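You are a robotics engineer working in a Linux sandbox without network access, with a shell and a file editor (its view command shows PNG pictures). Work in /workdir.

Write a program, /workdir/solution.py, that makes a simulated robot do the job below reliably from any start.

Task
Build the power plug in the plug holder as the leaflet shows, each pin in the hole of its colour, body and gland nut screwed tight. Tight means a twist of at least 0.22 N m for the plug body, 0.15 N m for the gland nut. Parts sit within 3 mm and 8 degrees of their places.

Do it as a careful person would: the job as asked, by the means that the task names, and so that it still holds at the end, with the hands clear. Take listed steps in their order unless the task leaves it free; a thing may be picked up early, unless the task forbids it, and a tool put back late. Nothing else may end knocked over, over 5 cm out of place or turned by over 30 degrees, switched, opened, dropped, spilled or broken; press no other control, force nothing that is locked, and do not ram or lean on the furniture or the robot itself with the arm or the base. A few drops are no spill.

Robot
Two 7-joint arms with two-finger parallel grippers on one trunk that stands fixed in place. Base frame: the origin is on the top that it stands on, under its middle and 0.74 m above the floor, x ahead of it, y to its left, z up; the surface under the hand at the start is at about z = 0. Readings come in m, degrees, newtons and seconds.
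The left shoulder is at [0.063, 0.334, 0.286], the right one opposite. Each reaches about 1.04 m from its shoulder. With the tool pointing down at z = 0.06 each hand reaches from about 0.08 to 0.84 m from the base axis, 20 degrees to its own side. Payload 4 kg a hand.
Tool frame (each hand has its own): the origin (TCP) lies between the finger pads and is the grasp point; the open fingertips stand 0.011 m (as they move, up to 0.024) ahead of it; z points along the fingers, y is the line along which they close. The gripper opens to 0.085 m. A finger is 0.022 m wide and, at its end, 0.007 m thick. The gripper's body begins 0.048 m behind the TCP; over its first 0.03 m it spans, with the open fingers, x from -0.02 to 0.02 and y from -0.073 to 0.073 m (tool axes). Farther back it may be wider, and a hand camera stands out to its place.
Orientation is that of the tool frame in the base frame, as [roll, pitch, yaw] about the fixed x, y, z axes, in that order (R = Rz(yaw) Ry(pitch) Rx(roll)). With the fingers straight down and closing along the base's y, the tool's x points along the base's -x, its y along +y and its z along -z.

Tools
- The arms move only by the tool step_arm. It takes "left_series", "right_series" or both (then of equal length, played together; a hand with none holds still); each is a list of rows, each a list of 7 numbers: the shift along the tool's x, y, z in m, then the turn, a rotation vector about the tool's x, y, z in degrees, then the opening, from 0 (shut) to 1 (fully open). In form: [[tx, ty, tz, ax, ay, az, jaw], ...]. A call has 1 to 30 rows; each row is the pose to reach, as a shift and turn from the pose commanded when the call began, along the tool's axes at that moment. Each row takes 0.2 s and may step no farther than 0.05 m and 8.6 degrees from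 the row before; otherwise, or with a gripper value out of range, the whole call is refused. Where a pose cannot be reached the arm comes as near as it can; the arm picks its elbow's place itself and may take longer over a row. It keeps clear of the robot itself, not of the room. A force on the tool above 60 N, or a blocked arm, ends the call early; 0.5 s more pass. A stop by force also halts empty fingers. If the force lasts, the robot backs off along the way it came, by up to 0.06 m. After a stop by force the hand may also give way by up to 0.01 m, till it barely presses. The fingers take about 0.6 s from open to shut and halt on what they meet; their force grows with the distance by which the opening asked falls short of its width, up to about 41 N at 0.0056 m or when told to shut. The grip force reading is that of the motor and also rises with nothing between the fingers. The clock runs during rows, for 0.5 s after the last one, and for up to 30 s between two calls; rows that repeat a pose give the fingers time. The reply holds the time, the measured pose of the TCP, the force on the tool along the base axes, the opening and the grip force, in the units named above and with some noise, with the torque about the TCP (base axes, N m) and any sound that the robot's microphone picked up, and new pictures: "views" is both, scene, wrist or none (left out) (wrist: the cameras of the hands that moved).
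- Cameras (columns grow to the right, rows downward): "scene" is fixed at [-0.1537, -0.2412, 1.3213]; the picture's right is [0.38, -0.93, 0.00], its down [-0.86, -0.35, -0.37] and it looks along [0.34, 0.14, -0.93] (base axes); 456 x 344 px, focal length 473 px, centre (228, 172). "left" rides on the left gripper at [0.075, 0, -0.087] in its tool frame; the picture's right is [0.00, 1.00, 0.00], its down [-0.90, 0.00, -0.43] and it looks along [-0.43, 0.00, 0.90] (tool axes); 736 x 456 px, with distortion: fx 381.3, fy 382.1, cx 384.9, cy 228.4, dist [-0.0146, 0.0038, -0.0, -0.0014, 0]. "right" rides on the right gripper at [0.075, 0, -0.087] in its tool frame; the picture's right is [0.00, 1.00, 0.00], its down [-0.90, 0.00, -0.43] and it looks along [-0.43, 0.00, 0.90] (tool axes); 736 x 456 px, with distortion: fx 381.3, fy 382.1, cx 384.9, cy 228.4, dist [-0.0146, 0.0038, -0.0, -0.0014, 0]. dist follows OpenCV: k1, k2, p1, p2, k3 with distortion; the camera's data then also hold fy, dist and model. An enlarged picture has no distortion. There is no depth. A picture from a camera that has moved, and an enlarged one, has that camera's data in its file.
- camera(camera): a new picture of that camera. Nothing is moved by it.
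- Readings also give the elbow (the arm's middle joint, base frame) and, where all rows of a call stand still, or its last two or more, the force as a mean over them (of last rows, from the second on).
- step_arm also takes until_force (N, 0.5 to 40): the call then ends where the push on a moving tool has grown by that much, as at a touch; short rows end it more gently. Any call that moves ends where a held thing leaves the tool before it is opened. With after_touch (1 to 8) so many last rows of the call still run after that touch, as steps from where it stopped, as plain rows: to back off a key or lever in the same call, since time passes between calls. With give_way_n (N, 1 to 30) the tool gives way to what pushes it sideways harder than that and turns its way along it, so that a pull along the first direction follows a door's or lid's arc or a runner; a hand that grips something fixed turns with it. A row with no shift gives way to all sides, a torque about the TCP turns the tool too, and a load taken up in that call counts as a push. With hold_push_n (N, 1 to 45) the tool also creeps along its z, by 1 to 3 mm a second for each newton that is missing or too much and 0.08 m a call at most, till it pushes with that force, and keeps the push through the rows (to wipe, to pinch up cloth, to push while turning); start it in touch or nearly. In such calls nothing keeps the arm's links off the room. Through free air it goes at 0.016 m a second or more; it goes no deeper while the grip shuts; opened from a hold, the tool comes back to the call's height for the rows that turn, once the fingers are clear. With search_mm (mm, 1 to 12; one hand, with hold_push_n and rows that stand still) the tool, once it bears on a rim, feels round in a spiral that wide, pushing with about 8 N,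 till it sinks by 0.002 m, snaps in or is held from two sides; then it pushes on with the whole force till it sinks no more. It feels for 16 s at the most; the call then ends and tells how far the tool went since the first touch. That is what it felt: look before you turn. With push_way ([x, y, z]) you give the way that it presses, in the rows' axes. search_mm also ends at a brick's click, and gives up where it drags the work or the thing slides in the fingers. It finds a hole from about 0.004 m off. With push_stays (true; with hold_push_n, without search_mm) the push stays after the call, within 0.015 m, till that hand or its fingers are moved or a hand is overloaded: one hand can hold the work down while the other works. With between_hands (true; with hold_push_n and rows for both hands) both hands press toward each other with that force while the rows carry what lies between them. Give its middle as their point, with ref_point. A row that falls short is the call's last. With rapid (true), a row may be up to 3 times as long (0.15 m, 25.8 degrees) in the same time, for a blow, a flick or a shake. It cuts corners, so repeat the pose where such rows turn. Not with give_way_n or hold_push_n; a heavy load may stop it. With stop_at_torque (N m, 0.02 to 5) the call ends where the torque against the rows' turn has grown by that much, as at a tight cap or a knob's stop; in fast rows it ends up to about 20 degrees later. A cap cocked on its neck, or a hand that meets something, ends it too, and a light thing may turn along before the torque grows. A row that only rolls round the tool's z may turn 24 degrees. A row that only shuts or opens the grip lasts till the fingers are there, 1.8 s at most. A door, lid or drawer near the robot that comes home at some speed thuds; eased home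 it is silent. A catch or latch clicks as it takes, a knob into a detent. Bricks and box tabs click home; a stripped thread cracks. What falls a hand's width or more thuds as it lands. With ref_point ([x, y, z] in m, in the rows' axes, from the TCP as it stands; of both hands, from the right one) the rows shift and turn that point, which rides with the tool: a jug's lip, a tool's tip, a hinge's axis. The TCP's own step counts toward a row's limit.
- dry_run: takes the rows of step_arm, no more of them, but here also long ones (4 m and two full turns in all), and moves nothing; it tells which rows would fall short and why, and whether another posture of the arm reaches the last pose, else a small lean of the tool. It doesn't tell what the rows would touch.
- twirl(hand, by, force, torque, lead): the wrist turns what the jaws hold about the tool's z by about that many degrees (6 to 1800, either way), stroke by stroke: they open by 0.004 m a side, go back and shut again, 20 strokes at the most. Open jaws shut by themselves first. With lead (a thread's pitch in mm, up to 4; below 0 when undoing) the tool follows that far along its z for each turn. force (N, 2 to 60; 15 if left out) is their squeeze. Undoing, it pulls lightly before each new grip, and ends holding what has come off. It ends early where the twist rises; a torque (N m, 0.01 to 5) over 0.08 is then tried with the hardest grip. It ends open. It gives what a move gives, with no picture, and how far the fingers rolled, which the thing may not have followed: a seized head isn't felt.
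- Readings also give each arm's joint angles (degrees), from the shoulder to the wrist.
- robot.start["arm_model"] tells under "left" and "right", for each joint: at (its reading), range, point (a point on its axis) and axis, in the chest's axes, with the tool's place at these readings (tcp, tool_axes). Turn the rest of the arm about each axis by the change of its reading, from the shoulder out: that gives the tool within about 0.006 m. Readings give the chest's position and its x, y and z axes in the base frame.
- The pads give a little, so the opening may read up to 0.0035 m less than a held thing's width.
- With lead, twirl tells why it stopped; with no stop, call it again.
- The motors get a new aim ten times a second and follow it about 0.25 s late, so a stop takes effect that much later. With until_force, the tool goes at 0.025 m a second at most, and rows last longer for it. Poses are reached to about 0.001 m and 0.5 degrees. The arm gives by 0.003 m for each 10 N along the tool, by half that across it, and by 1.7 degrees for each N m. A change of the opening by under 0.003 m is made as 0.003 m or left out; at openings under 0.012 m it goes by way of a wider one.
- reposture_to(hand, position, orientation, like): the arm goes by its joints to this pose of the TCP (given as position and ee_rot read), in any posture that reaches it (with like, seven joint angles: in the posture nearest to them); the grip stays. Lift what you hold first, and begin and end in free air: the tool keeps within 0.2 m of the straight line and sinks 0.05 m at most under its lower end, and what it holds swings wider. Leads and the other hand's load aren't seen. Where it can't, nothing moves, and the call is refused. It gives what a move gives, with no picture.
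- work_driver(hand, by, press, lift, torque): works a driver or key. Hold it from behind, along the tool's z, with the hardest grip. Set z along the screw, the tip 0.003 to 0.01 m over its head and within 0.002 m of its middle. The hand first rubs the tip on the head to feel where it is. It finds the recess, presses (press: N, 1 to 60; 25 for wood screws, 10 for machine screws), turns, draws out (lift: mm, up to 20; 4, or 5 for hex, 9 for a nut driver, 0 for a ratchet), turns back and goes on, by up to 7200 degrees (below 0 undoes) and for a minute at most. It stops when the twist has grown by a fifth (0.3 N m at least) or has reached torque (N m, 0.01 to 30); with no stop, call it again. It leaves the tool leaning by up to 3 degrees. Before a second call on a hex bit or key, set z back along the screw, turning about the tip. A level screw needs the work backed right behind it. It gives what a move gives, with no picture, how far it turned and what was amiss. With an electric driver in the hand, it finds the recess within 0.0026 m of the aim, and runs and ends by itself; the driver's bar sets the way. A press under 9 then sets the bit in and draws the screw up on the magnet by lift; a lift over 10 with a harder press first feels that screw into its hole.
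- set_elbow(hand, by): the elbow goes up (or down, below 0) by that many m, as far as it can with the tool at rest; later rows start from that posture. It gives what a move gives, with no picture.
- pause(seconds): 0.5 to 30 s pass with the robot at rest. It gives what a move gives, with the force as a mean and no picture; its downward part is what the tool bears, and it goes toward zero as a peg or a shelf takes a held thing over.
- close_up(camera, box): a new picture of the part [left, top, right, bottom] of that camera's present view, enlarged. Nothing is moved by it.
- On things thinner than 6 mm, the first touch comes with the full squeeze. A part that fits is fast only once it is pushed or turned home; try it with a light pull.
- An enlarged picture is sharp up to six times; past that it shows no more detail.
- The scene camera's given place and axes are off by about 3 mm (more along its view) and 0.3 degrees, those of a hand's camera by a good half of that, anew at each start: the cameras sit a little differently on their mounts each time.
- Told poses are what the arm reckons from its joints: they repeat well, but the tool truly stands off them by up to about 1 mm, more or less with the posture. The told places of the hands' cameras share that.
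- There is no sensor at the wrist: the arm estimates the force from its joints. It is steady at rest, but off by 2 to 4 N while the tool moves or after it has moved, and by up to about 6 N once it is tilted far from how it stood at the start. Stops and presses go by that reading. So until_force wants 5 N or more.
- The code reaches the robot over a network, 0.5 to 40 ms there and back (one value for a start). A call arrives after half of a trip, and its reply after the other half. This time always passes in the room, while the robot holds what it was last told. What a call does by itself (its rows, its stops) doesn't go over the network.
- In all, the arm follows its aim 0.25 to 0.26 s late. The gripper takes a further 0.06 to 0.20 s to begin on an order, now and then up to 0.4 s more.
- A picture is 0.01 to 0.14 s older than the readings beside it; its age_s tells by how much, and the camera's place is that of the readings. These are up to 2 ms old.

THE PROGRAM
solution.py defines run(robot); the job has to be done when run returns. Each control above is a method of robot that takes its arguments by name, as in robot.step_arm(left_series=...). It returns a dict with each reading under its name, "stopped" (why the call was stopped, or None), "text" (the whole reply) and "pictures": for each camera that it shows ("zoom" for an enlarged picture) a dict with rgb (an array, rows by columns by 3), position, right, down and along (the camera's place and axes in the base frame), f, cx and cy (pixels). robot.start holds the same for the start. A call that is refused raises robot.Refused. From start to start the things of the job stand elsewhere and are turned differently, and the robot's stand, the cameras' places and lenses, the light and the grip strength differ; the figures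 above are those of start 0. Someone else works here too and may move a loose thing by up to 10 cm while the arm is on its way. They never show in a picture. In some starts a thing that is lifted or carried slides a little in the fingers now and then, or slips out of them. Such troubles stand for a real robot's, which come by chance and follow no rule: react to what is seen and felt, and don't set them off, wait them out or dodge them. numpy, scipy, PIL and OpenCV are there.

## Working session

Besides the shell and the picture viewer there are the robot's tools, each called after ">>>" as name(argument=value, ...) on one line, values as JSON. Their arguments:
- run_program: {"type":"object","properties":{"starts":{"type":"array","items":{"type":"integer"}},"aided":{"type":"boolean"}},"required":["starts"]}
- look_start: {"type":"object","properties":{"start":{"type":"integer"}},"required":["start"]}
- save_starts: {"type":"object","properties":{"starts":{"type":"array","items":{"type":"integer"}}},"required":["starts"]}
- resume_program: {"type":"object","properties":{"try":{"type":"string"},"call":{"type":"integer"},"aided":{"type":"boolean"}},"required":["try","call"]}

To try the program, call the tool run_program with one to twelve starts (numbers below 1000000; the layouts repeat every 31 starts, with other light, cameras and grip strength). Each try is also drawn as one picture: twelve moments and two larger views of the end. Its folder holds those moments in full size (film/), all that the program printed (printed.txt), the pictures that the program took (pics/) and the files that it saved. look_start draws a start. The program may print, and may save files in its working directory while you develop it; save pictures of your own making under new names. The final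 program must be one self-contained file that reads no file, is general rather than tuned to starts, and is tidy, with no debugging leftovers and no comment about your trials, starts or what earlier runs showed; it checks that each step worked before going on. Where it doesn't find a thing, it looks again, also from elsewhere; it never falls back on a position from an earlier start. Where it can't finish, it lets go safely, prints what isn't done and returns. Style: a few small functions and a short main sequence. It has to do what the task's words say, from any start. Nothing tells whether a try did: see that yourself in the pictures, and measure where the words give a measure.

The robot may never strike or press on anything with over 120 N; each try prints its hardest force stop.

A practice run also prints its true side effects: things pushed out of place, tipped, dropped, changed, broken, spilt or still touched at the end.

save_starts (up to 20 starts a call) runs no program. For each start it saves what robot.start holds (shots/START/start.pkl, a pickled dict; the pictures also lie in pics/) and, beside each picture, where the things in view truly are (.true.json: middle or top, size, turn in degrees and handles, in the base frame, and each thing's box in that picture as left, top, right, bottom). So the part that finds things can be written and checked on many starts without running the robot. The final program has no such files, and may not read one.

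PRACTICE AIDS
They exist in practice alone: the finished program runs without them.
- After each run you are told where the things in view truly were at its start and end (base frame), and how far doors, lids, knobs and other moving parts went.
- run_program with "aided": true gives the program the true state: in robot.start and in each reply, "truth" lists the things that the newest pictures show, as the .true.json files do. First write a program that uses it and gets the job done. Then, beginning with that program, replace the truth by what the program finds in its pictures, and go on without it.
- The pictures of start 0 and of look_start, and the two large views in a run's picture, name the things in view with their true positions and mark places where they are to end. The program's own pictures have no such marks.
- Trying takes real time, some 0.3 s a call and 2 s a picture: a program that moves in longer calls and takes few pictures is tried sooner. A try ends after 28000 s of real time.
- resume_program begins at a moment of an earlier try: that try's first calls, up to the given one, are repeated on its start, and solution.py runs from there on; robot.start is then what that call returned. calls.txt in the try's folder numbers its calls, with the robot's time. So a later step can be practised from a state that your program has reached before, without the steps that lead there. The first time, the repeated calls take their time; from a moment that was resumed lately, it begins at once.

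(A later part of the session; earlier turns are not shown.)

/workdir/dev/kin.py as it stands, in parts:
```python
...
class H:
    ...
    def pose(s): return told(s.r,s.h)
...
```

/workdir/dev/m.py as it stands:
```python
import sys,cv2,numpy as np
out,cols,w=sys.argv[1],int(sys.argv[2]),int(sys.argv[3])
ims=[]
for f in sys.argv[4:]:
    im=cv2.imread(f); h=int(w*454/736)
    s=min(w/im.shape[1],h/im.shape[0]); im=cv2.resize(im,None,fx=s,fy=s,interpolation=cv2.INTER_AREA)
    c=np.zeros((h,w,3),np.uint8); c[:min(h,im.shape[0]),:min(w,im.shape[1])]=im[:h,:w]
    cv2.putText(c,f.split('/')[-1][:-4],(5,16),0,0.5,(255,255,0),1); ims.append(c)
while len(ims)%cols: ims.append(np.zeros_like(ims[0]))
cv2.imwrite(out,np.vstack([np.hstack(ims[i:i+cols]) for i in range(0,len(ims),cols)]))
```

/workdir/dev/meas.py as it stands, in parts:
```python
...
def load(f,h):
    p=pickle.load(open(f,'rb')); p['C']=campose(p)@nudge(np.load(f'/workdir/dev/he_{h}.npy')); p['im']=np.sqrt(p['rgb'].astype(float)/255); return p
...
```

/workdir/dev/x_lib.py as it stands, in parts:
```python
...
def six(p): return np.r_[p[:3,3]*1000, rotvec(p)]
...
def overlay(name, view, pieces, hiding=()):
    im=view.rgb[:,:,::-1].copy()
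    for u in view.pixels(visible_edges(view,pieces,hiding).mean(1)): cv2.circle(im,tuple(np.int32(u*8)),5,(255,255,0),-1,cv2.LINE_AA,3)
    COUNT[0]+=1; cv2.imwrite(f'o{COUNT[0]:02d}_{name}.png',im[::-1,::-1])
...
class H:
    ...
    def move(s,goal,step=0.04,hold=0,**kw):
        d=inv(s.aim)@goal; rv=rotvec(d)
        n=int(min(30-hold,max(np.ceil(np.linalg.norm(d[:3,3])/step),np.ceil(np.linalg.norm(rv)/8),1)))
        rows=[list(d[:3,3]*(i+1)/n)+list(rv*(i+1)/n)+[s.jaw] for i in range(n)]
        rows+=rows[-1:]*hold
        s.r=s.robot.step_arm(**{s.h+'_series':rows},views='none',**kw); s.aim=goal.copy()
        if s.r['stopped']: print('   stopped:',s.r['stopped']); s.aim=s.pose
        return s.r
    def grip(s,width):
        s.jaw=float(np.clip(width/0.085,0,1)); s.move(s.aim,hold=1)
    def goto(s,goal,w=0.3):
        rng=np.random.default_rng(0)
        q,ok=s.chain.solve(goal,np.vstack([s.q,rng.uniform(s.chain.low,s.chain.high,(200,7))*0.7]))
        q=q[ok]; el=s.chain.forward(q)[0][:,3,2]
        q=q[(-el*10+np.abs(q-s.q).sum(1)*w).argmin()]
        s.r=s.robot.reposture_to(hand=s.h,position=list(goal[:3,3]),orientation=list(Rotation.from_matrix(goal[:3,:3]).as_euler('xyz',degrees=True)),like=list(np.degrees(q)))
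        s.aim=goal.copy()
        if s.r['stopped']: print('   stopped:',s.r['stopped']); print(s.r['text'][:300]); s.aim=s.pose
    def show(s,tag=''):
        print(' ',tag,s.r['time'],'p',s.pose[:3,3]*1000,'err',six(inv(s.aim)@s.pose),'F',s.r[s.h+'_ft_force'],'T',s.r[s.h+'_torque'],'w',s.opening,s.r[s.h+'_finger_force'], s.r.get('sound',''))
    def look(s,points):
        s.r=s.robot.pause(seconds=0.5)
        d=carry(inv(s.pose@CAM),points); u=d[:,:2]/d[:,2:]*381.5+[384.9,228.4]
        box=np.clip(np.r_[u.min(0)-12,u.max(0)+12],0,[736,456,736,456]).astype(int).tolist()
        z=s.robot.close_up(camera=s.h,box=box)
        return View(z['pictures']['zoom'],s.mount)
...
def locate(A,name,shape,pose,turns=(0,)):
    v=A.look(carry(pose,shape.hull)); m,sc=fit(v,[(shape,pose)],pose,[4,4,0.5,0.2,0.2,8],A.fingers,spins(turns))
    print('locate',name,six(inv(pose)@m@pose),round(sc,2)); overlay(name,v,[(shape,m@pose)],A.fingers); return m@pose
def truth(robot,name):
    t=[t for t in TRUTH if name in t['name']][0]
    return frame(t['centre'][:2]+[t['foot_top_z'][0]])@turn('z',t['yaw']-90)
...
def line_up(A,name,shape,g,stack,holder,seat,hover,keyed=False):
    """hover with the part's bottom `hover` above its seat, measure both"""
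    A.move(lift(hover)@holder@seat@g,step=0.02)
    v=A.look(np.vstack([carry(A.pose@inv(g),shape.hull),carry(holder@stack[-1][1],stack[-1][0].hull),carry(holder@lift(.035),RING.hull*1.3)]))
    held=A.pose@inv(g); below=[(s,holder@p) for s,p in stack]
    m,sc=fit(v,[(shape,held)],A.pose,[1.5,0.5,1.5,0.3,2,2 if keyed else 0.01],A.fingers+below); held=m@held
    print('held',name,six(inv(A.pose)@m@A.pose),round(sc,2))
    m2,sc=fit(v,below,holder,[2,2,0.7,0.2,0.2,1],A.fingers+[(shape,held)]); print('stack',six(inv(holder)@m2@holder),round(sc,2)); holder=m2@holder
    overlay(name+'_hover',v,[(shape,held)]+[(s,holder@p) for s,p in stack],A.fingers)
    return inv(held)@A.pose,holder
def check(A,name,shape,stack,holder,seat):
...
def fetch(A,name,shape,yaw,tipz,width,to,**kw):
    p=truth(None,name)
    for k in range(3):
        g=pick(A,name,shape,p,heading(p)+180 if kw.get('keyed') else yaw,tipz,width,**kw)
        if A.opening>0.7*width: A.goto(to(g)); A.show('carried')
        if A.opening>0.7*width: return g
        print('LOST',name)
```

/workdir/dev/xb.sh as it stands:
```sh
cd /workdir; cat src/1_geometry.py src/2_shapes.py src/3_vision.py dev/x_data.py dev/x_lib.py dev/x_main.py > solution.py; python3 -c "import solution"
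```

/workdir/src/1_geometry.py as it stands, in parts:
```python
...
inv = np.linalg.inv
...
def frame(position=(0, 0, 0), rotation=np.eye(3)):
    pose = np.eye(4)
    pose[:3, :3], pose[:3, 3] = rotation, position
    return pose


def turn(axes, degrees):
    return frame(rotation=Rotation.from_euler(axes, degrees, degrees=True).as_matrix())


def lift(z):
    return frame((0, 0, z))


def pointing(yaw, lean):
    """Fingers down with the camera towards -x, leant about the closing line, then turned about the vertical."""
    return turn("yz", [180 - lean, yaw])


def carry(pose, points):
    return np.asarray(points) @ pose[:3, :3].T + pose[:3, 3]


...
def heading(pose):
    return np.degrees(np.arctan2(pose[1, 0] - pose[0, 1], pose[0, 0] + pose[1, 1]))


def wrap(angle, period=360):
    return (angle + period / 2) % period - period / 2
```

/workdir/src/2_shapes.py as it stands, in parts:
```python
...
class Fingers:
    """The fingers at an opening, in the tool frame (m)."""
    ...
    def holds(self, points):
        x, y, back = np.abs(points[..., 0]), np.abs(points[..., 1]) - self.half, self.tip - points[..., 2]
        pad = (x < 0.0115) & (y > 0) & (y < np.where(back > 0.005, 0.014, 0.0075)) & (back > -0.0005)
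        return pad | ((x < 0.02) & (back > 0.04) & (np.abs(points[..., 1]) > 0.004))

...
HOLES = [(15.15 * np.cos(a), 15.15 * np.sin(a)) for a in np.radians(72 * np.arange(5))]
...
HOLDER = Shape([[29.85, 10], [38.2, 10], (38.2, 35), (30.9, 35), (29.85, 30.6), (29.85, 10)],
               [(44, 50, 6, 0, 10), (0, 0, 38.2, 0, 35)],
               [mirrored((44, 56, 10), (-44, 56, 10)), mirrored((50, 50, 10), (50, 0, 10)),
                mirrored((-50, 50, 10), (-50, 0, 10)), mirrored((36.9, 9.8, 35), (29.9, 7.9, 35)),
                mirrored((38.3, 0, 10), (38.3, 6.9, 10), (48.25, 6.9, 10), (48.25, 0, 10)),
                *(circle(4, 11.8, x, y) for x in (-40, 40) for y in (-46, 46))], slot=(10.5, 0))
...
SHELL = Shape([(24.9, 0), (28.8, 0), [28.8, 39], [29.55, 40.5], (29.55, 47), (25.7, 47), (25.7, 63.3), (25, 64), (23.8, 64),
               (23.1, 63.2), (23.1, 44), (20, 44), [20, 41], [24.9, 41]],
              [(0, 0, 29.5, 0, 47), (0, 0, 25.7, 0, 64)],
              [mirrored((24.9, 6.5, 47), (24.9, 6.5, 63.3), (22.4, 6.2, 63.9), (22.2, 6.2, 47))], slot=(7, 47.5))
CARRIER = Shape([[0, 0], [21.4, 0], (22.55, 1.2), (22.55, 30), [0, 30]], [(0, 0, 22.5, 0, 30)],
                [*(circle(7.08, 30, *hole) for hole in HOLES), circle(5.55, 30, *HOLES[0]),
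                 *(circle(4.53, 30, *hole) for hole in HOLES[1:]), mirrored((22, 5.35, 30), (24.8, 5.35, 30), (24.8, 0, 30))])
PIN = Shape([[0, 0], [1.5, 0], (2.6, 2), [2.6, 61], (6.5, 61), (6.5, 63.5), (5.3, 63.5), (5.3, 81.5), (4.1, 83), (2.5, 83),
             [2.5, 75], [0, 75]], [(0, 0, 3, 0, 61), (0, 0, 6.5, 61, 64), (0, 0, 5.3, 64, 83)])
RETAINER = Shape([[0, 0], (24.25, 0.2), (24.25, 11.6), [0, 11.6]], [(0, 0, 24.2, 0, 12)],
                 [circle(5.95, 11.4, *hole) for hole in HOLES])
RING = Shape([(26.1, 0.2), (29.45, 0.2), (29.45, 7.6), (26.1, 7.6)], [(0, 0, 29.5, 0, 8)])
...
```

>>> run_program(starts=[0], aided=true)

```text
start 0: the program ran to its end; ended at 79 s after 56 calls; force stops 0; side effects: none; picture: runs/011_start0/film.png
truly, at the start (base frame, m): plug shell middle [0.262, 0.005, 0.032], turned 169.0 degrees; contact carrier middle [0.109, 0.142, 0.015], turned 171.0 degrees; green contact pin middle [0.23, -0.248, 0.049], turned -90.0 degrees; brown contact pin middle [0.23, -0.134, 0.048], turned -90.0 degrees; black contact pin middle [0.23, -0.286, 0.048], turned -90.0 degrees; grey contact pin middle [0.23, -0.172, 0.048], turned -90.0 degrees; blue contact pin middle [0.23, -0.21, 0.048], turned -90.0 degrees; pin retainer middle [0.408, 0.107, 0.006], turned -23.0 degrees; sealing ring middle [0.109, 0.029, 0.004], turned 86.0 degrees; clamping cage middle [0.447, -0.342, 0.012], turned -158.0 degrees; cable grommet middle [0.403, -0.171, 0.013], turned -177.0 degrees; plug body middle [0.317, 0.335, 0.03], turned 155.0 degrees; gland nut middle [0.103, -0.141, 0.017], turned -160.0 degrees; leaflet middle [0.594, 0.055, 0.133], turned -94.0 degrees; parts carton middle [0.605, -0.34, 0.075], turned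 -92.0 degrees
truly, at the end (base frame, m): plug shell middle [0.238, 0.125, 0.042], turned -90.0 degrees; contact carrier middle [0.238, 0.125, 0.069], turned -90.0 degrees; green contact pin middle [0.23, -0.248, 0.049], turned -90.0 degrees; brown contact pin middle [0.23, -0.134, 0.048], turned -90.0 degrees; black contact pin middle [0.23, -0.286, 0.048], turned -90.0 degrees; grey contact pin middle [0.23, -0.172, 0.048], turned -90.0 degrees; blue contact pin middle [0.23, -0.21, 0.048], turned -90.0 degrees; pin retainer middle [0.408, 0.107, 0.006], turned -23.0 degrees; sealing ring middle [0.109, 0.029, 0.004], turned 86.0 degrees; clamping cage middle [0.447, -0.342, 0.012], turned -158.0 degrees; cable grommet middle [0.403, -0.171, 0.013], turned -177.0 degrees; plug body middle [0.317, 0.335, 0.03], turned 155.0 degrees; gland nut middle [0.103, -0.141, 0.017], turned -160.0 degrees; parts carton middle [0.605, 0.46, 0.075], turned -87.0 degrees; parts carton middle [0.605, -0.34, 0.075], turned -92.0 degrees
5.7 160.3] err [-0.32  0.2  -0.06 -0.06 -0.28  0.13] F [1.2, -1.1, 0.1] T [0.1, 0.04, -0.09] w 0.0587 40.1 
held shell [ 1.92 -0.27 -0.79  0.03 -0.2  -0.04] 0.66
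stack [ 0.06  0.18  0.56 -0.    0.03  0.04] 0.73
  above 35.2 p [242.5 125.5  87.8] err [ 0.39 -0.08  0.21  0.17  0.04  0.13] F [0.3, -2.4, 0.9] T [0.26, -0.08, 0.05] w 0.0587 41.0 
   stopped: stopped in row 1 (right hand): the force on the tool changed by as much as was asked; the commanded pose now lies on the row's line, as far along as the tool got
  in 37.3 p [242.8 125.6  61. ] err [-0.  0.  0.  0.  0. -0.] F [0.5, -0.6, 2.4] T [-0.08, -0.02, 0.07] w 0.0587 41.2 
depth [ 0.04 -0.13  0.99 -0.13  0.06 -0.13]
  still 38.5 p [242.9 125.7  61. ] err [-0.1  0.1 -0.   0.   0.  -0. ] F [0.3, -0.5, 2.2] T [-0.06, 0.0, 0.08] w 0.0587 40.3 
  open 39.8 p [242.9 125.7  61. ] err [-0.1  0.1 -0.   0.   0.  -0. ] F [0.5, -0.2, 2.0] T [-0.06, -0.01, 0.09] w 0.0851 0.1 
  up 40.8 p [243.  125.9 111.8] err [-0.2  0.3 -0.8 -0.1  0.   0. ] F [1.3, -1.7, 0.4] T [-0.03, 0.22, -0.05] w 0.0851 0.1 
check shell [-0.39 -0.29  0.15 -0.09  0.33 -0.2 ] 0.69 0.5
truth [0.109, 0.142, 0.015] 171.0 0
truth [0.109, 0.142, 0.015] 171.0 0
locate carrier [-2.38  0.82  0.63 -0.02 -0.06 -0.3 ] 0.89
  down 55.7 p [107.9 140.4  43.4] err [ 0.63 -0.02 -0.1  -0.1   0.   -0.2 ] F [0.9, -1.1, 1.5] T [0.12, 0.16, 0.0] w 0.0713 0.1 
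  gripped 57.5 p [107.7 140.4  43.6] err [ 0.6  -0.22 -0.3  -0.1   0.   -0.2 ] F [0.9, -1.1, 1.6] T [0.15, 0.19, -0.01] w 0.0449 40.7 
  lifted 58.9 p [108.  139.3 163.3] err [-0.44  0.25  0.   -0.1   0.   -0.2 ] F [0.2, -2.1, -2.1] T [0.16, 0.2, 0.03] w 0.0449 40.9 
  carried 65.3 p [238.7 125.3 157.2] err [0.93 0.18 0.02 0.05 0.03 0.25] F [1.5, 0.9, 0.3] T [-0.41, 0.16, 0.02] w 0.0449 40.9 
held carrier [ 1.32 -0.06 -0.03 -0.04  0.32 -0.09] 0.77
stack [ 0.08  0.02  0.25 -0.   -0.1  -0.07] 0.65
  above 68.5 p [241.5 124.9 120.2] err [-0.44 -0.28  0.26  0.02  0.24  0.09] F [1.0, -1.6, -0.4] T [0.04, 0.28, 0.0] w 0.0449 40.6 
  in 70.1 p [241.  125.1  97.6] err [ 0.03 -0.07 -3.15  0.02  0.24  0.09] F [0.3, -2.4, 7.4] T [0.15, 0.2, 0.11] w 0.0449 40.8 
depth [ 0.24  0.09  0.15  0.02 -0.24 -0.09]
  open 71.8 p [240.8 124.9  97.4] err [ 0.24 -0.27 -2.95  0.02  0.24  0.09] F [0.6, -1.1, 0.9] T [0.2, 0.18, 0.09] w 0.0847 0.0 
  up 72.8 p [241.1 124.6 145.2] err [-0.05 -0.58 -0.75 -0.08  0.04  0.09] F [1.8, -0.2, -1.4] T [-0.07, 0.18, 0.0] w 0.0847 0.1 
check carrier [ 0.76  0.06  0.62  0.18 -0.23 -0.13] 0.67 0.87
```

```bash
cd /workdir && head -14 runs/011_start0/printed.txt;  python3 dev/m.py dev/a.png 3 660 runs/011_start0/o0[2-7]*.png
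```

```text
mount [ 0.32  2.18  2.56 -0.02  0.02  0.02] 0.78
mount [-0.21  0.41  1.02 -0.   -0.    0.02] 0.74
locate holder [-0.62 -0.64 -0.31 -0.07  0.14  0.1 ] 0.76
truth [0.262, 0.005, 0.032] 169.0 0
truth [0.262, 0.005, 0.032] 169.0 0
locate shell [-3.51  0.55  0.15 -0.02  0.12  0.07] 0.6
  down 23.4 p [260.8   1.3  50.7] err [-0.36  0.08  0.44  0.1   0.1  -0.1 ] F [0.4, 1.1, 0.9] T [-0.11, 0.0, -0.05] w 0.0851 0.1 
  gripped 25.3 p [260.6   1.2  50.7] err [-0.49 -0.09  0.44  0.2   0.1  -0.1 ] F [0.2, 1.0, 1.1] T [-0.08, -0.01, -0.04] w 0.0587 40.5 
  lifted 26.6 p [260.6   1.1 171.4] err [-0.59 -0.08 -0.26  0.2   0.1  -0.1 ] F [1.6, -1.7, -0.9] T [0.13, 0.14, -0.03] w 0.0587 40.8 
  carried 31.7 p [241.4 125.7 160.3] err [-0.32  0.2  -0.06 -0.06 -0.28  0.13] F [1.2, -1.1, 0.1] T [0.1, 0.04, -0.09] w 0.0587 40.1 
held shell [ 1.92 -0.27 -0.79  0.03 -0.2  -0.04] 0.66
stack [ 0.06  0.18  0.56 -0.    0.03  0.04] 0.73
  above 35.2 p [242.5 125.5  87.8] err [ 0.39 -0.08  0.21  0.17  0.04  0.13] F [0.3, -2.4, 0.9] T [0.26, -0.08, 0.05] w 0.0587 41.0 
   stopped: stopped in row 1 (right hand): the force on the tool changed by as much as was asked; the commanded pose now lies on the row's line, as far along as the tool got
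```

View /workdir/dev/a.png

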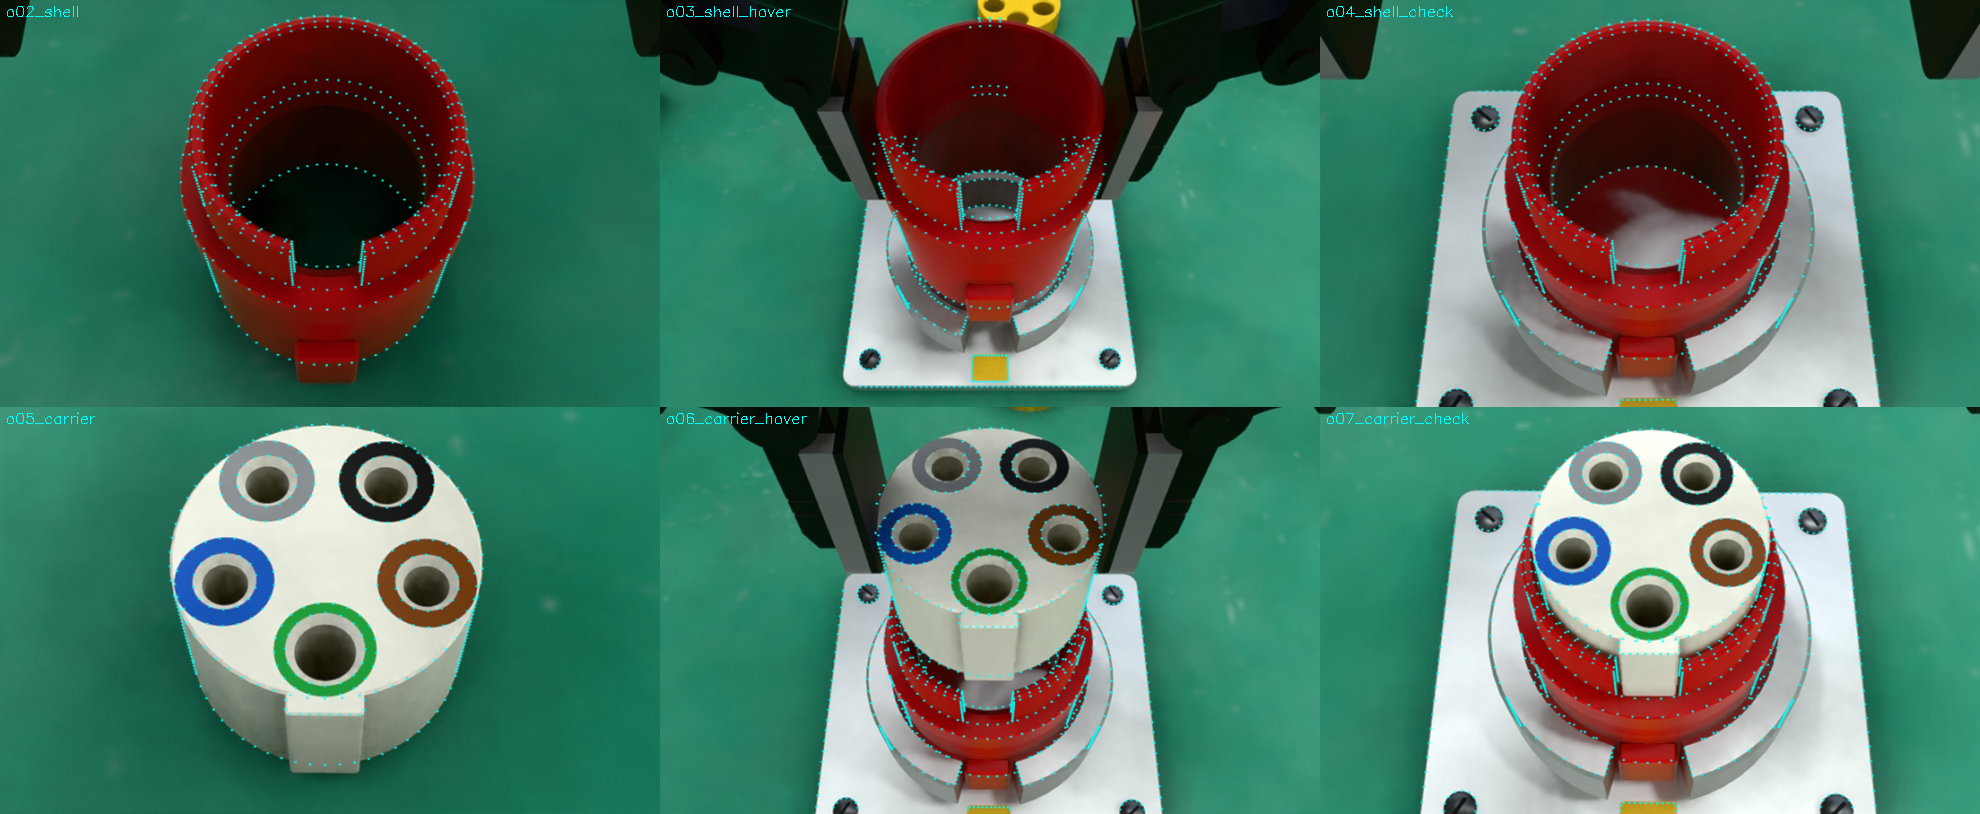

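```bash
cd /workdir && python3 - <<'EOF'
import pickle
h,st,lm,rm=pickle.load(open('runs/011_start0/state.pkl','rb'))
open('dev/x_data.py','a').write(f'HOLD=np.array({h.tolist()})\nSEATS=np.array({[s.tolist() for s in st]})\nLM=np.array({lm.tolist()})\nRM=np.array({rm.tolist()})\n')
s=open('src/2_shapes.py').read()
s=s.replace("""        return pad | ((x < 0.02) & (back > 0.04) & (np.abs(points[..., 1]) > 0.004))""",
"""        return pad | ((x < 0.02) & (back > 0.04) & (y > np.interp(points[..., 2], [-0.05, -0.02], [-self.half, 0])))""")
open('src/2_shapes.py','w').write(s)
EOF
cat > dev/x_main.py <<'EOF'
def run(robot):
    L=H(robot,'left'); R=H(robot,'right'); L.mount=LM; R.mount=RM
    holder=HOLD; stack=list(zip([HOLDER,SHELL,CARRIER],SEATS))
    for i,c in enumerate(['green','brown','black','grey','blue']):
        seat=SEATS[2]@frame(np.r_[HOLES[i],-31]/1000)
        g=fetch(L,c,PIN,0,0.067,0.0106,lambda g:lift(0.08)@holder@seat@g,gap=0.012,up=0.10)
        g,holder=line_up(L,c,PIN,g,stack,holder,seat,0.068 if i==0 else 0.068)
        L.move(lift(0.064)@holder@seat@g,hold=1); L.show('above')
        L.move(lift(0.017 if i else -0.003)@holder@seat@g,until_force=7); L.show('in'); print('depth',six(inv(holder@seat)@L.pose@inv(g)))
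        L.grip(0.02); L.show('open'); L.move(lift(0.03)@L.aim); L.grip(0.05)
        stack.append((PIN,check(L,c,PIN,stack,holder,seat)))
        L.move(lift(0.06)@L.aim)
    pickle.dump((holder,[p for _,p in stack],L.mount,R.mount),open('state.pkl','wb'))
EOF
sh dev/xb.sh
```

```text
(no output)
```

>>> resume_program(try="011_start0", call=56, aided=true)

```text
start 0: the program ran to its end; ended at 212 s after 120 calls; force stops 0; side effects: none; picture: runs/012_start0/film.png
truly, at the start (base frame, m): plug shell middle [0.262, 0.005, 0.032], turned 169.0 degrees; contact carrier middle [0.109, 0.142, 0.015], turned 171.0 degrees; green contact pin middle [0.23, -0.248, 0.049], turned -90.0 degrees; brown contact pin middle [0.23, -0.134, 0.048], turned -90.0 degrees; black contact pin middle [0.23, -0.286, 0.048], turned -90.0 degrees; grey contact pin middle [0.23, -0.172, 0.048], turned -90.0 degrees; blue contact pin middle [0.23, -0.21, 0.048], turned -90.0 degrees; pin retainer middle [0.408, 0.107, 0.006], turned -23.0 degrees; sealing ring middle [0.109, 0.029, 0.004], turned 86.0 degrees; clamping cage middle [0.447, -0.342, 0.012], turned -158.0 degrees; cable grommet middle [0.403, -0.171, 0.013], turned -177.0 degrees; plug body middle [0.317, 0.335, 0.03], turned 155.0 degrees; gland nut middle [0.103, -0.141, 0.017], turned -160.0 degrees; leaflet middle [0.594, 0.055, 0.133], turned -94.0 degrees; parts carton middle [0.605, -0.34, 0.075], turned -92.0 degrees
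truly, at the end (base frame, m): plug shell middle [0.239, 0.125, 0.042], turned -91.0 degrees; contact carrier middle [0.239, 0.125, 0.069], turned -91.0 degrees; green contact pin middle [0.225, 0.126, 0.062], turned -74.0 degrees; brown contact pin middle [0.235, 0.111, 0.063], turned -89.0 degrees; black contact pin middle [0.096, 0.113, 0.005], turned -83.0 degrees; grey contact pin middle [0.253, 0.134, 0.063], turned -94.0 degrees; blue contact pin middle [0.236, 0.14, 0.063], turned -92.0 degrees; pin retainer middle [0.408, 0.107, 0.006], turned -23.0 degrees; sealing ring middle [0.109, 0.029, 0.004], turned 86.0 degrees; clamping cage middle [0.447, -0.342, 0.012], turned -158.0 degrees; cable grommet middle [0.403, -0.171, 0.013], turned -177.0 degrees; plug body middle [0.317, 0.335, 0.03], turned 155.0 degrees; gland nut middle [0.103, -0.141, 0.017], turned -160.0 degrees; leaflet middle [0.594, 0.055, 0.133], turned -94.0 degrees; parts carton middle [0.605, -0.34, 0.075], turned -92.0 degrees
0.23, -0.172, 0.048] -90.0 0
locate grey [-0.78  1.12  0.61  0.04  0.04  0.98] 0.29
  down 168.5 p [ 230.7 -172.7   97.7] err [ 0.08  0.42  0.11 -0.1   0.    0.  ] F [1.4, -1.4, 0.8] T [0.25, 0.26, 0.11] w 0.0224 0.1 
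  gripped 169.8 p [ 230.7 -172.7   97.9] err [ 0.08  0.42 -0.09 -0.1   0.    0.  ] F [1.2, -1.6, 0.8] T [0.29, 0.24, 0.11] w 0.0108 40.5 
  lifted 171.2 p [ 231.3 -172.5  197.9] err [-0.52  0.62 -0.09 -0.1   0.    0.  ] F [0.3, 0.0, -1.1] T [-0.01, 0.09, 0.05] w 0.0108 40.7 
  carried 174.0 p [253.7 132.9 194.9] err [-0.57  0.07 -0.   -0.04 -0.09 -0.17] F [0.3, -1.5, 0.3] T [0.3, -0.03, 0.01] w 0.0108 40.7 
held grey [-0.32  0.75  1.38  0.03  2.52 -0.  ] 0.49
stack [ 0.05  0.01 -0.3   0.15  0.02  0.04] 0.64
  above 177.1 p [252.3 131.9 180.4] err [ 0.32 -0.5  -0.46  0.04 -0.15 -0.13] F [1.0, -1.0, -0.7] T [0.13, 0.14, 0.07] w 0.0108 40.9 
  in 179.5 p [252.8 132.4 133.5] err [-0.17  0.01 -0.54  0.04 -0.05 -0.13] F [1.5, -0.4, 1.7] T [0.06, 0.12, 0.23] w 0.0108 40.8 
depth [-0.13  0.13 17.55  0.04  0.05  0.12]
  open 180.7 p [252.7 132.4 133.4] err [-0.07  0.01 -0.44  0.04 -0.05 -0.13] F [1.2, -0.3, 1.3] T [0.08, 0.1, 0.22] w 0.0205 0.0 
check grey [ 0.45  0.34  1.72 -0.49  0.46  0.02] 0.54 0.71
truth [0.23, -0.21, 0.048] -90.0 0
truth [0.23, -0.21, 0.048] -90.0 0
locate blue [-0.64  1.01  0.4   0.08  0.06  0.56] 0.33
  down 195.2 p [ 230.9 -211.    96.8] err [-0.26  0.01  0.8   0.1  -0.1  -0.1 ] F [2.0, -0.6, 1.1] T [0.0, 0.27, 0.29] w 0.0231 0.1 
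  gripped 196.4 p [ 231.  -211.    97.8] err [-0.36  0.01 -0.2   0.1  -0.1  -0.1 ] F [1.5, -0.5, 1.4] T [-0.02, 0.19, 0.28] w 0.0108 40.5 
  lifted 197.7 p [ 230.1 -210.7  197.7] err [ 0.54  0.31 -0.1   0.1  -0.1  -0.1 ] F [1.0, -2.3, -1.1] T [0.44, 0.17, 0.03] w 0.0108 41.0 
  carried 201.1 p [236.5 138.3 194.9] err [ 0.1   0.05 -0.13  0.06 -0.09 -0.1 ] F [0.7, -2.1, 0.8] T [0.35, -0.05, 0.04] w 0.0108 40.5 
held blue [-0.19 -0.    0.14 -0.    0.23  0.  ] 0.45
stack [-0.27 -0.14  0.26  0.41 -0.65 -0.22] 0.62
  above 204.2 p [238.  138.8 179.4] err [ 0.05 -0.44 -0.29 -0.16 -0.01 -0.33] F [0.8, -0.8, 0.8] T [0.02, 0.17, 0.11] w 0.0108 41.2 
  in 206.6 p [238.1 139.8 132.3] err [-0.03  0.56 -0.2  -0.16 -0.01 -0.33] F [0.6, -1.7, -0.3] T [0.19, -0.03, 0.15] w 0.0108 40.4 
depth [ 0.24 -0.62 17.2  -0.16  0.01  0.33]
  open 207.8 p [238.1 139.7 132.2] err [-0.04  0.46 -0.1  -0.16 -0.01  0.17] F [0.8, -2.2, 1.2] T [0.32, 0.15, 0.16] w 0.0205 0.0 
check blue [ 0.69 -0.61  1.18 -0.25  0.25  0.04] 0.54 0.67
```

```bash
cd /workdir && cut -c1-170 runs/012_start0/printed.txt | head -48;  python3 dev/m.py dev/a.png 3 600 runs/012_start0/o0[1-9]*.png
```

```text
truth [0.23, -0.248, 0.049] -90.0 0
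truth [0.23, -0.248, 0.049] -90.0 0
locate green [-1.31  1.22  0.62  0.02 -0.    1.51] 0.33
  down 89.0 p [ 231.4 -249.4   97.5] err [-0.09 -0.18  0.32 -0.2  -0.1   0.2 ] F [0.9, -0.8, 1.1] T [0.08, 0.18, 0.16] w 0.0224 0.2 
  gripped 90.1 p [ 231.2 -249.1   97.9] err [ 0.11  0.12 -0.08 -0.2  -0.1   0.2 ] F [1.3, 0.5, 0.4] T [-0.06, 0.22, 0.1] w 0.0108 40.6 
  lifted 91.5 p [ 231.2 -249.4  197.9] err [ 0.11 -0.18 -0.08 -0.2  -0.    0.2 ] F [0.8, 0.3, -0.3] T [-0.01, 0.1, 0.02] w 0.0108 40.5 
  carried 95.2 p [224.3 125.9 195.3] err [ 0.28  0.37  0.15 -0.09  0.04  0.03] F [0.4, -0.8, 0.1] T [0.14, -0.08, 0.1] w 0.0108 40.8 
held green [-0.16 -0.11 -0.93 -0.07  1.8   0.  ] 0.47
stack [-0.72  1.88 -0.49  0.1  -0.09 -0.15] 0.72
  above 98.2 p [225.1 123.7 178.5] err [ 0.21 -0.32 -0.46  0.33  0.16 -0.11] F [1.0, -0.1, -0.4] T [0.13, 0.11, 0.11] w 0.0108 41.4 
  in 101.4 p [225.2 124.3 111.4] err [ 0.14  0.29 -0.36  0.33  0.16 -0.11] F [1.7, -1.3, 3.5] T [0.16, 0.24, 0.17] w 0.0108 41.1 
depth [ 0.4   0.22 -2.64  0.33 -0.17  0.1 ]
  open 102.6 p [225.1 124.2 111.4] err [ 0.23  0.18 -0.37  0.13 -0.34 -0.11] F [1.4, -0.7, -0.4] T [0.09, 0.26, 0.09] w 0.0205 0.1 
check green [-0.1  -0.29  0.61  0.08  1.22 -0.03] 0.64 0.71
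truth [0.23, -0.134, 0.048] -90.0 0
truth [0.23, -0.134, 0.048] -90.0 0
locate brown [-0.78  1.15  0.49  0.06  0.05  0.76] 0.32
  down 116.2 p [ 231.2 -135.1   97.7] err [-0.42  0.05 -0.01  0.1  -0.1   0.1 ] F [-0.5, -0.6, 0.9] T [0.12, -0.05, 0.12] w 0.0224 0.1 
  gripped 117.4 p [ 231.2 -135.    97.4] err [-0.42  0.15  0.29  0.1  -0.1   0.1 ] F [-0.2, -0.4, 0.9] T [0.1, 0.0, 0.13] w 0.0108 41.0 
  lifted 118.7 p [ 230.2 -134.7  198.7] err [ 0.58  0.45 -1.01  0.1  -0.1   0.1 ] F [1.0, -0.8, 1.1] T [0.17, 0.08, -0.02] w 0.0108 40.8 
  carried 121.2 p [236.4 109.6 195.1] err [ 0.11  0.18 -0.48 -0.26 -0.1  -0.06] F [0.8, -0.5, 0.3] T [0.01, 0.0, 0.0] w 0.0108 40.6 
held brown [-0.41  0.33  0.5   0.15  0.19  0.  ] 0.6
stack [-0.02 -0.25 -0.23 -0.09 -0.1   0.08] 0.72
  above 124.2 p [236.8 109.6 178.6] err [-0.47  0.45  0.28 -0.12 -0.01  0.01] F [0.7, -1.2, 0.7] T [0.13, 0.09, 0.08] w 0.0108 41.1 
  in 126.6 p [235.7 109.3 132.2] err [ 0.63  0.14 -0.32 -0.12 -0.01  0.01] F [0.1, -1.7, 1.1] T [0.24, 0.08, 0.31] w 0.0108 40.7 
depth [ 0.71 -0.3  17.32 -0.12  0.01 -0.01]
  open 127.7 p [235.7 109.3 132.1] err [ 0.63  0.14 -0.22 -0.12 -0.01  0.01] F [-0.1, -1.9, 1.3] T [0.28, 0.04, 0.32] w 0.0205 0.0 
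check brown [0.9  0.15 1.55 0.12 0.79 0.07] 0.6 0.61
truth [0.23, -0.286, 0.048] -90.0 0
truth [0.23, -0.286, 0.048] -90.0 0
locate black [-0.63  1.14  0.39  0.08  0.07  0.19] 0.31
  down 142.5 p [ 230.3 -287.2   96.9] err [ 0.33 -0.06  0.69  0.   -0.1   0.1 ] F [0.7, 0.4, 0.4] T [-0.06, 0.02, 0.27] w 0.0229 0.1 
  gripped 143.7 p [ 230.1 -287.1   97.7] err [ 0.53  0.04 -0.11  0.   -0.1   0.1 ] F [1.3, -0.5, 0.9] T [0.14, 0.1, 0.21] w 0.0108 41.0 
  lifted 145.0 p [ 230.6 -287.2  198.2] err [ 0.03 -0.06 -0.61  0.   -0.1   0.1 ] F [1.3, -1.5, -1.1] T [0.13, 0.18, -0.13] w 0.0108 41.0 
  carried 149.1 p [253.6 114.8 194.5] err [-0.84 -0.    0.16 -0.04  0.09 -0.21] F [0.1, -1.0, 0.3] T [0.18, 0.0, 0.11] w 0.0108 41.2 
held black [-0.95 -0.05  0.54  0.04  3.4  -0.  ] 0.49
stack [ 0.13  0.07  0.29 -0.05 -0.   -0.26] 0.64
  above 152.2 p [251.4 114.4 180.1] err [ 0.17 -0.25 -0.67  0.04  0.18  0.02] F [1.3, -0.3, -0.3] T [-0.06, 0.21, 0.08] w 0.0108 40.4 
   stopped: stopped in row 1 (left hand): the force on the tool changed by as much as was asked; the commanded pose now lies on the row's line, as far along as the tool g
  in 153.3 p [251.2 114.8 175.2] err [ 0. -0.  0. -0.  0. -0.] F [0.6, 0.4, 1.1] T [0.01, 0.28, 0.08] w 0.0108 40.5 
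depth [ 1.23 -0.17 59.75 -0.06 -0.28  0.08]
  open 154.6 p [251.3 114.8 175.2] err [-0.1  0.   0.  -0.   0.  -0. ] F [0.9, 0.2, 0.4] T [-0.01, 0.25, 0.08] w 0.0205 0.1 
check black [ 1.45  0.93 -7.8  -0.42  1.78  0.05] 0.63 0.35
truth [0.23, -0.172, 0.048] -90.0 0
truth [0.23, -0.172, 0.048] -90.0 0
locate grey [-0.78  1.12  0.61  0.04  0.04  0.98] 0.29
  down 168.5 p [ 230.7 -172.7   97.7] err [ 0.08  0.42  0.11 -0.1   0.    0.  ] F [1.4, -1.4, 0.8] T [0.25, 0.26, 0.11] w 0.0224 0.1 
  gripped 169.8 p [ 230.7 -172.7   97.9] err [ 0.08  0.42 -0.09 -0.1   0.    0.  ] F [1.2, -1.6, 0.8] T [0.29, 0.24, 0.11] w 0.0108 40.5 
```

View /workdir/dev/a.png

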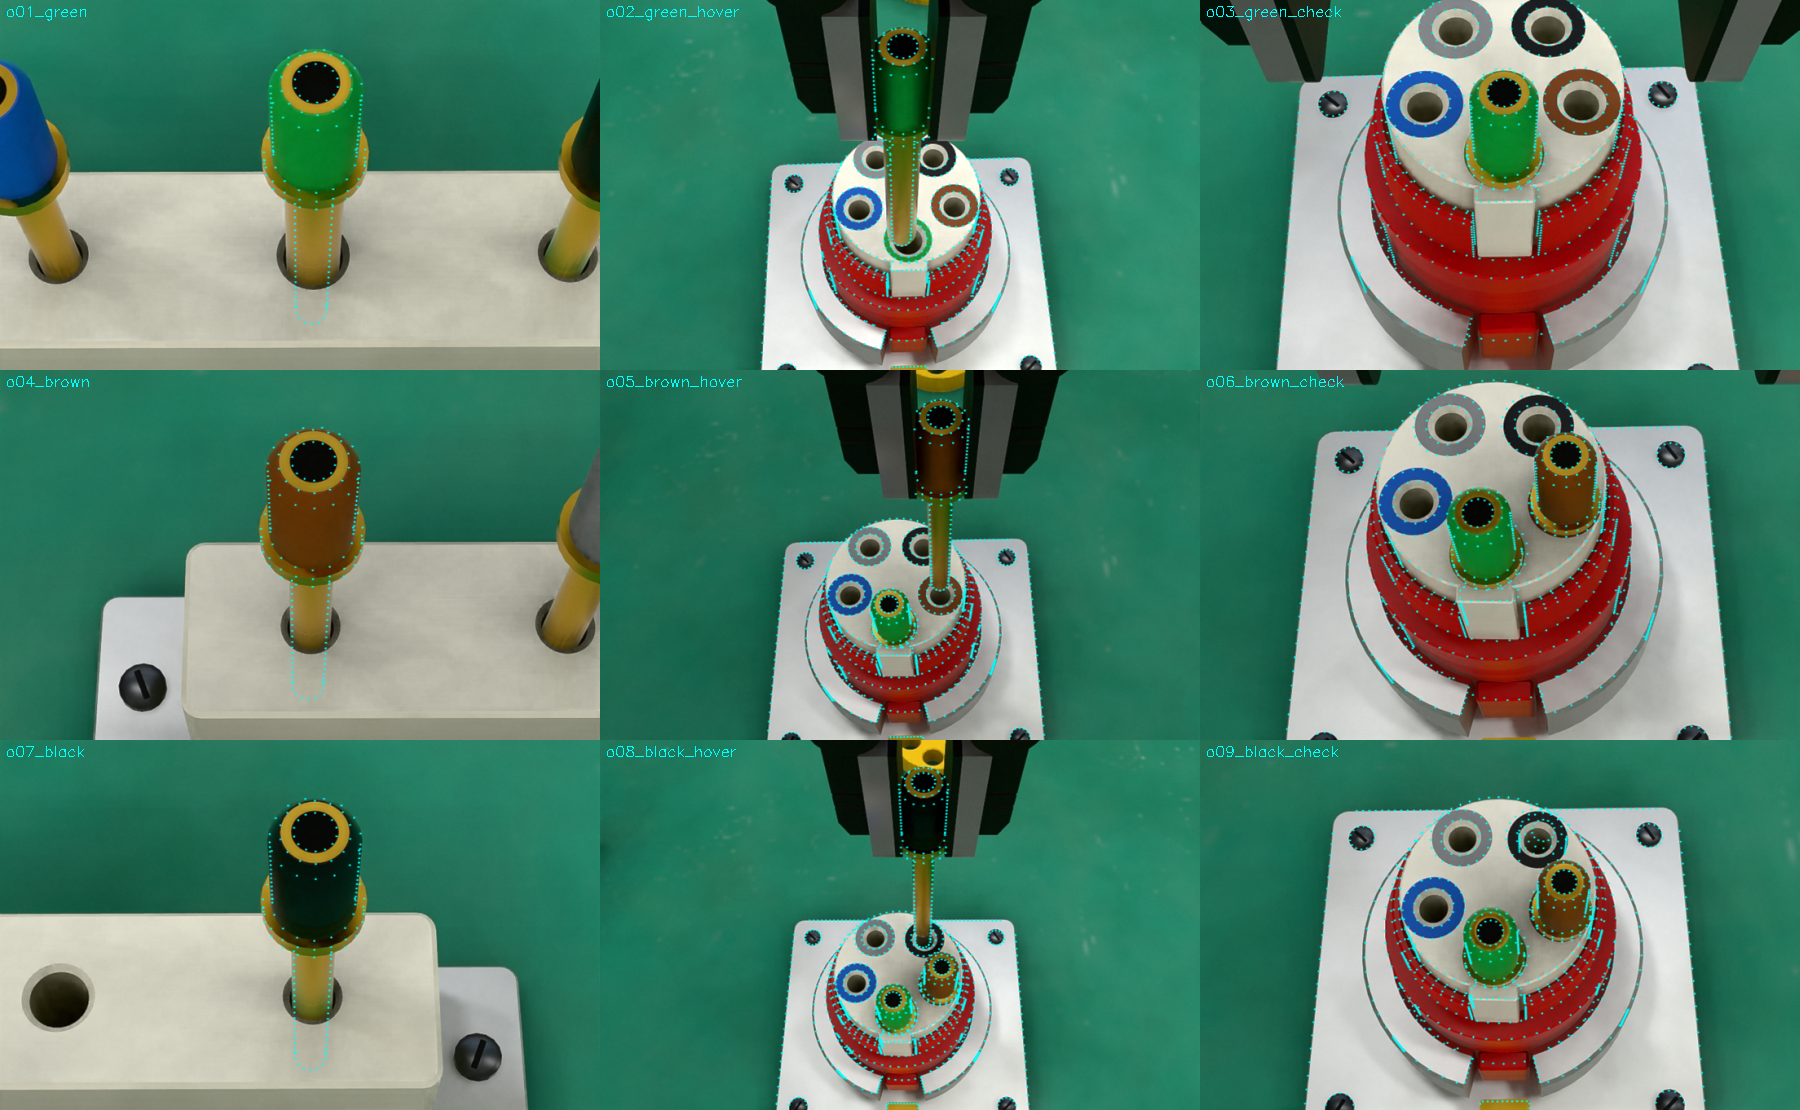

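```bash
cd /workdir && sed -i 's/\[1.5,0.5,1.5,0.3,2,2 if keyed else 0.01\]/[1.5,0.5,1.5,0.3,2 if shape is not PIN else 0.1,2 if keyed else 0.01]/' dev/x_lib.py && cat > dev/x_main.py <<'EOF'
def run(robot):
    L=H(robot,'left'); R=H(robot,'right'); L.mount=LM; R.mount=RM
    holder=HOLD; stack=list(zip([HOLDER,SHELL,CARRIER],SEATS))
    for i,c in enumerate(['green','brown','black','grey','blue']):
        seat=lift(0.0215)@frame(np.r_[HOLES[i],0]/1000)
        g=fetch(L,c,PIN,0,0.067,0.0106,lambda g:lift(0.08)@holder@seat@g,gap=0.012,up=0.10)
        g,holder=line_up(L,c,PIN,g,stack,holder,seat,0.069)
        L.move(lift(0.019)@holder@seat@g,until_force=7); L.show('in')
        L.grip(0.02); L.move(lift(0.06)@L.aim)
        stack.append((PIN,seat))
    seat=lift(0.0865)
    p=truth(None,'retainer')
    L.jaw=1; L.move(lift(0.02)@L.aim,hold=2); L.goto(lift(0.11)@frame(p[:3,3])@pointing(0,0)); L.move(lift(0.065)@frame(p[:3,3])@pointing(0,0))
    p=locate(L,'retainer',RETAINER,p,range(0,72,8)); print('yaw',heading(p))
    yaw=wrap(heading(p)+180,72); p=frame(p[:3,3])@turn('z',yaw+180)
    G=frame(p[:3,3])@lift(0.002)@pointing(yaw,0)@lift(-Fingers(0.0485).tip)
    L.jaw=0.8; L.move(lift(0.02)@G,hold=1); L.move(G,step=0.01); L.show('down'); L.grip(0); L.show('grip'); g=inv(p)@L.pose
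    L.move(lift(0.14)@G); L.goto(lift(0.04)@holder@seat@g); L.show('carried')
    g,holder=line_up(L,'retainer',RETAINER,g,stack,holder,seat,0.028,True)
    L.move(lift(0.021)@holder@seat@g,hold=1)
    L.move(lift(-0.004)@holder@seat@g,until_force=10); L.show('in'); print('depth',six(inv(holder@seat)@L.pose@inv(g)))
    L.grip(0.07); L.move(lift(0.04)@L.aim)
    stack.append((RETAINER,check(L,'retainer',RETAINER,stack,holder,seat)))
    L.move(lift(0.08)@L.aim); L.goto(frame([0.33,0.45,0.35])@pointing(0,0))
    p=truth(None,'ring'); p=frame(p[:3,3]); R.goto(lift(0.2)@p@pointing(180,0)); R.move(lift(0.06)@p@pointing(180,0))
    p=locate(R,'ring',RING,p)
    G=frame(p[:3,3])@lift(0.0015)@pointing(180,0)@lift(-Fingers(0.059).tip)
    R.move(G,step=0.01)
    for w in (0.066,0.062,0.058,0.054):
        R.grip(w); R.show(f'w {w}'); v=R.look(carry(p,RING.hull*1.2)); overlay(f'ring_{w}',v,[(RING,p)],R.fingers)
    R.grip(0.085); R.show('open')
    pickle.dump((holder,[p for _,p in stack],L.mount,R.mount),open('state.pkl','wb'))
EOF
sh dev/xb.sh
```

```text
(no output)
```

>>> resume_program(try="011_start0", call=56, aided=true)

```text
start 0: the program ran to its end; ended at 245 s after 134 calls; force stops 0; side effects: none; picture: runs/013_start0/film.png
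truly, at the start (base frame, m): plug shell middle [0.262, 0.005, 0.032], turned 169.0 degrees; contact carrier middle [0.109, 0.142, 0.015], turned 171.0 degrees; green contact pin middle [0.23, -0.248, 0.049], turned -90.0 degrees; brown contact pin middle [0.23, -0.134, 0.048], turned -90.0 degrees; black contact pin middle [0.23, -0.286, 0.048], turned -90.0 degrees; grey contact pin middle [0.23, -0.172, 0.048], turned -90.0 degrees; blue contact pin middle [0.23, -0.21, 0.048], turned -90.0 degrees; pin retainer middle [0.408, 0.107, 0.006], turned -23.0 degrees; sealing ring middle [0.109, 0.029, 0.004], turned 86.0 degrees; clamping cage middle [0.447, -0.342, 0.012], turned -158.0 degrees; cable grommet middle [0.403, -0.171, 0.013], turned -177.0 degrees; plug body middle [0.317, 0.335, 0.03], turned 155.0 degrees; gland nut middle [0.103, -0.141, 0.017], turned -160.0 degrees; leaflet middle [0.594, 0.055, 0.133], turned -94.0 degrees; parts carton middle [0.605, -0.34, 0.075], turned -92.0 degrees
truly, at the end (base frame, m): blue contact pin middle [0.236, 0.14, 0.063], turned -91.0 degrees; pin retainer middle [0.24, 0.125, 0.092], turned -18.0 degrees; sealing ring middle [0.109, 0.029, 0.004], turned 86.0 degrees; clamping cage middle [0.447, -0.342, 0.012], turned -158.0 degrees; cable grommet middle [0.403, -0.171, 0.013], turned -177.0 degrees; plug body middle [0.317, 0.335, 0.03], turned 155.0 degrees; gland nut middle [0.103, -0.141, 0.017], turned -160.0 degrees; parts carton middle [0.605, 0.46, 0.075], turned -87.0 degrees
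52] 0.34
  down 179.1 p [ 230.4 -210.9   97.2] err [ 0.12  0.11  0.37 -0.2   0.1  -0.2 ] F [2.5, -1.2, 1.0] T [0.15, 0.41, 0.16] w 0.0224 0.1 
  gripped 180.4 p [ 230.4 -210.9   97.4] err [ 0.12  0.11  0.17 -0.2   0.1  -0.2 ] F [2.0, -1.0, 0.7] T [0.15, 0.35, 0.13] w 0.0108 41.3 
  lifted 181.8 p [ 230.8 -210.5  197.8] err [-0.28  0.51 -0.23 -0.1   0.1  -0.2 ] F [1.7, -0.9, -0.6] T [0.15, 0.26, 0.12] w 0.0108 40.9 
  carried 185.1 p [237.  138.7 192.8] err [-0.23  0.44 -0.24 -0.11  0.02  0.09] F [1.4, -1.1, 1.7] T [0.13, 0.05, -0.11] w 0.0108 40.3 
held blue [-0.01  0.09 -0.21 -0.03  0.01  0.  ] 0.53
stack [-0.   -0.14  0.04  0.1  -0.04  0.11] 0.7
  in 189.8 p [237.1 139.  130.9] err [-0.3   0.5   0.46  0.06 -0.11  0.2 ] F [-0.1, -1.2, 0.8] T [0.14, 0.09, 0.19] w 0.0108 41.0 
locate retainer [-0.25  1.49  0.52  0.07  0.01 71.72] 0.92
yaw -41.28060730219838
  down 199.1 p [409.3 106.9  23.3] err [ 0.19  0.23  0.32 -0.1   0.2   0.12] F [0.8, -0.6, 1.8] T [0.17, 0.04, 0.05] w 0.068 0.0 
  grip 200.5 p [409.4 106.9  23.6] err [ 0.09  0.24  0.02 -0.1   0.2   0.02] F [0.9, -0.3, 2.0] T [0.14, 0.06, 0.05] w 0.0484 40.8 
  carried 203.8 p [241.1 124.  150.3] err [ 0.31 -0.37 -0.63  0.05 -0.06  0.09] F [2.3, -1.2, -0.1] T [0.3, 0.34, 0.03] w 0.0484 41.0 
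held retainer [-0.03  0.3   0.87 -0.03 -0.78 -0.05] 0.83
stack [ 0.33  0.04  0.15  0.05 -0.34 -0.07] 0.56
   stopped: stopped in row 1 (left hand): the force on the tool changed by as much as was asked; the commanded pose now lies on the row's line, as far along as the tool got
  in 208.9 p [241.4 124.  109.4] err [ 0. -0.  0.  0. -0. -0.] F [1.0, -1.3, 2.1] T [0.27, 0.18, 0.04] w 0.0484 40.7 
depth [ 0.32  0.03 -1.28 -0.23 -0.03  0.02]
check retainer [-0.07  0.01 -0.88 -0.03  0.87 -0.32] 0.53 0.76
locate ring [-2.9   0.17  0.17 -0.01  0.03  0.88] 0.91
  w 0.066 235.4 p [105.9  29.   21.1] err [-0.2   0.17 -0.44 -0.1   0.2  -0.1 ] F [0.1, 0.0, 0.9] T [-0.18, -0.08, 0.02] w 0.066 0.1 
  w 0.062 237.5 p [105.9  29.   21.1] err [-0.2   0.17 -0.44 -0.1   0.2  -0.1 ] F [0.1, 0.0, 0.8] T [-0.17, -0.09, 0.0] w 0.062 0.1 
  w 0.058 239.5 p [105.9  29.   21.1] err [-0.2   0.17 -0.44 -0.1   0.2  -0.1 ] F [-0.1, 0.0, 1.2] T [-0.18, -0.12, 0.03] w 0.0581 0.3 
  w 0.054 242.3 p [106.   29.1  20.7] err [-0.1   0.07 -0.04  0.    0.2  -0.1 ] F [0.0, -0.5, 1.1] T [-0.03, -0.08, -0.01] w 0.0548 0.2 
  open 244.7 p [106.   29.2  20.7] err [-0.1  -0.03 -0.04  0.    0.2  -0.1 ] F [-0.1, -0.4, 0.7] T [-0.06, -0.07, -0.03] w 0.0851 0.1
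```

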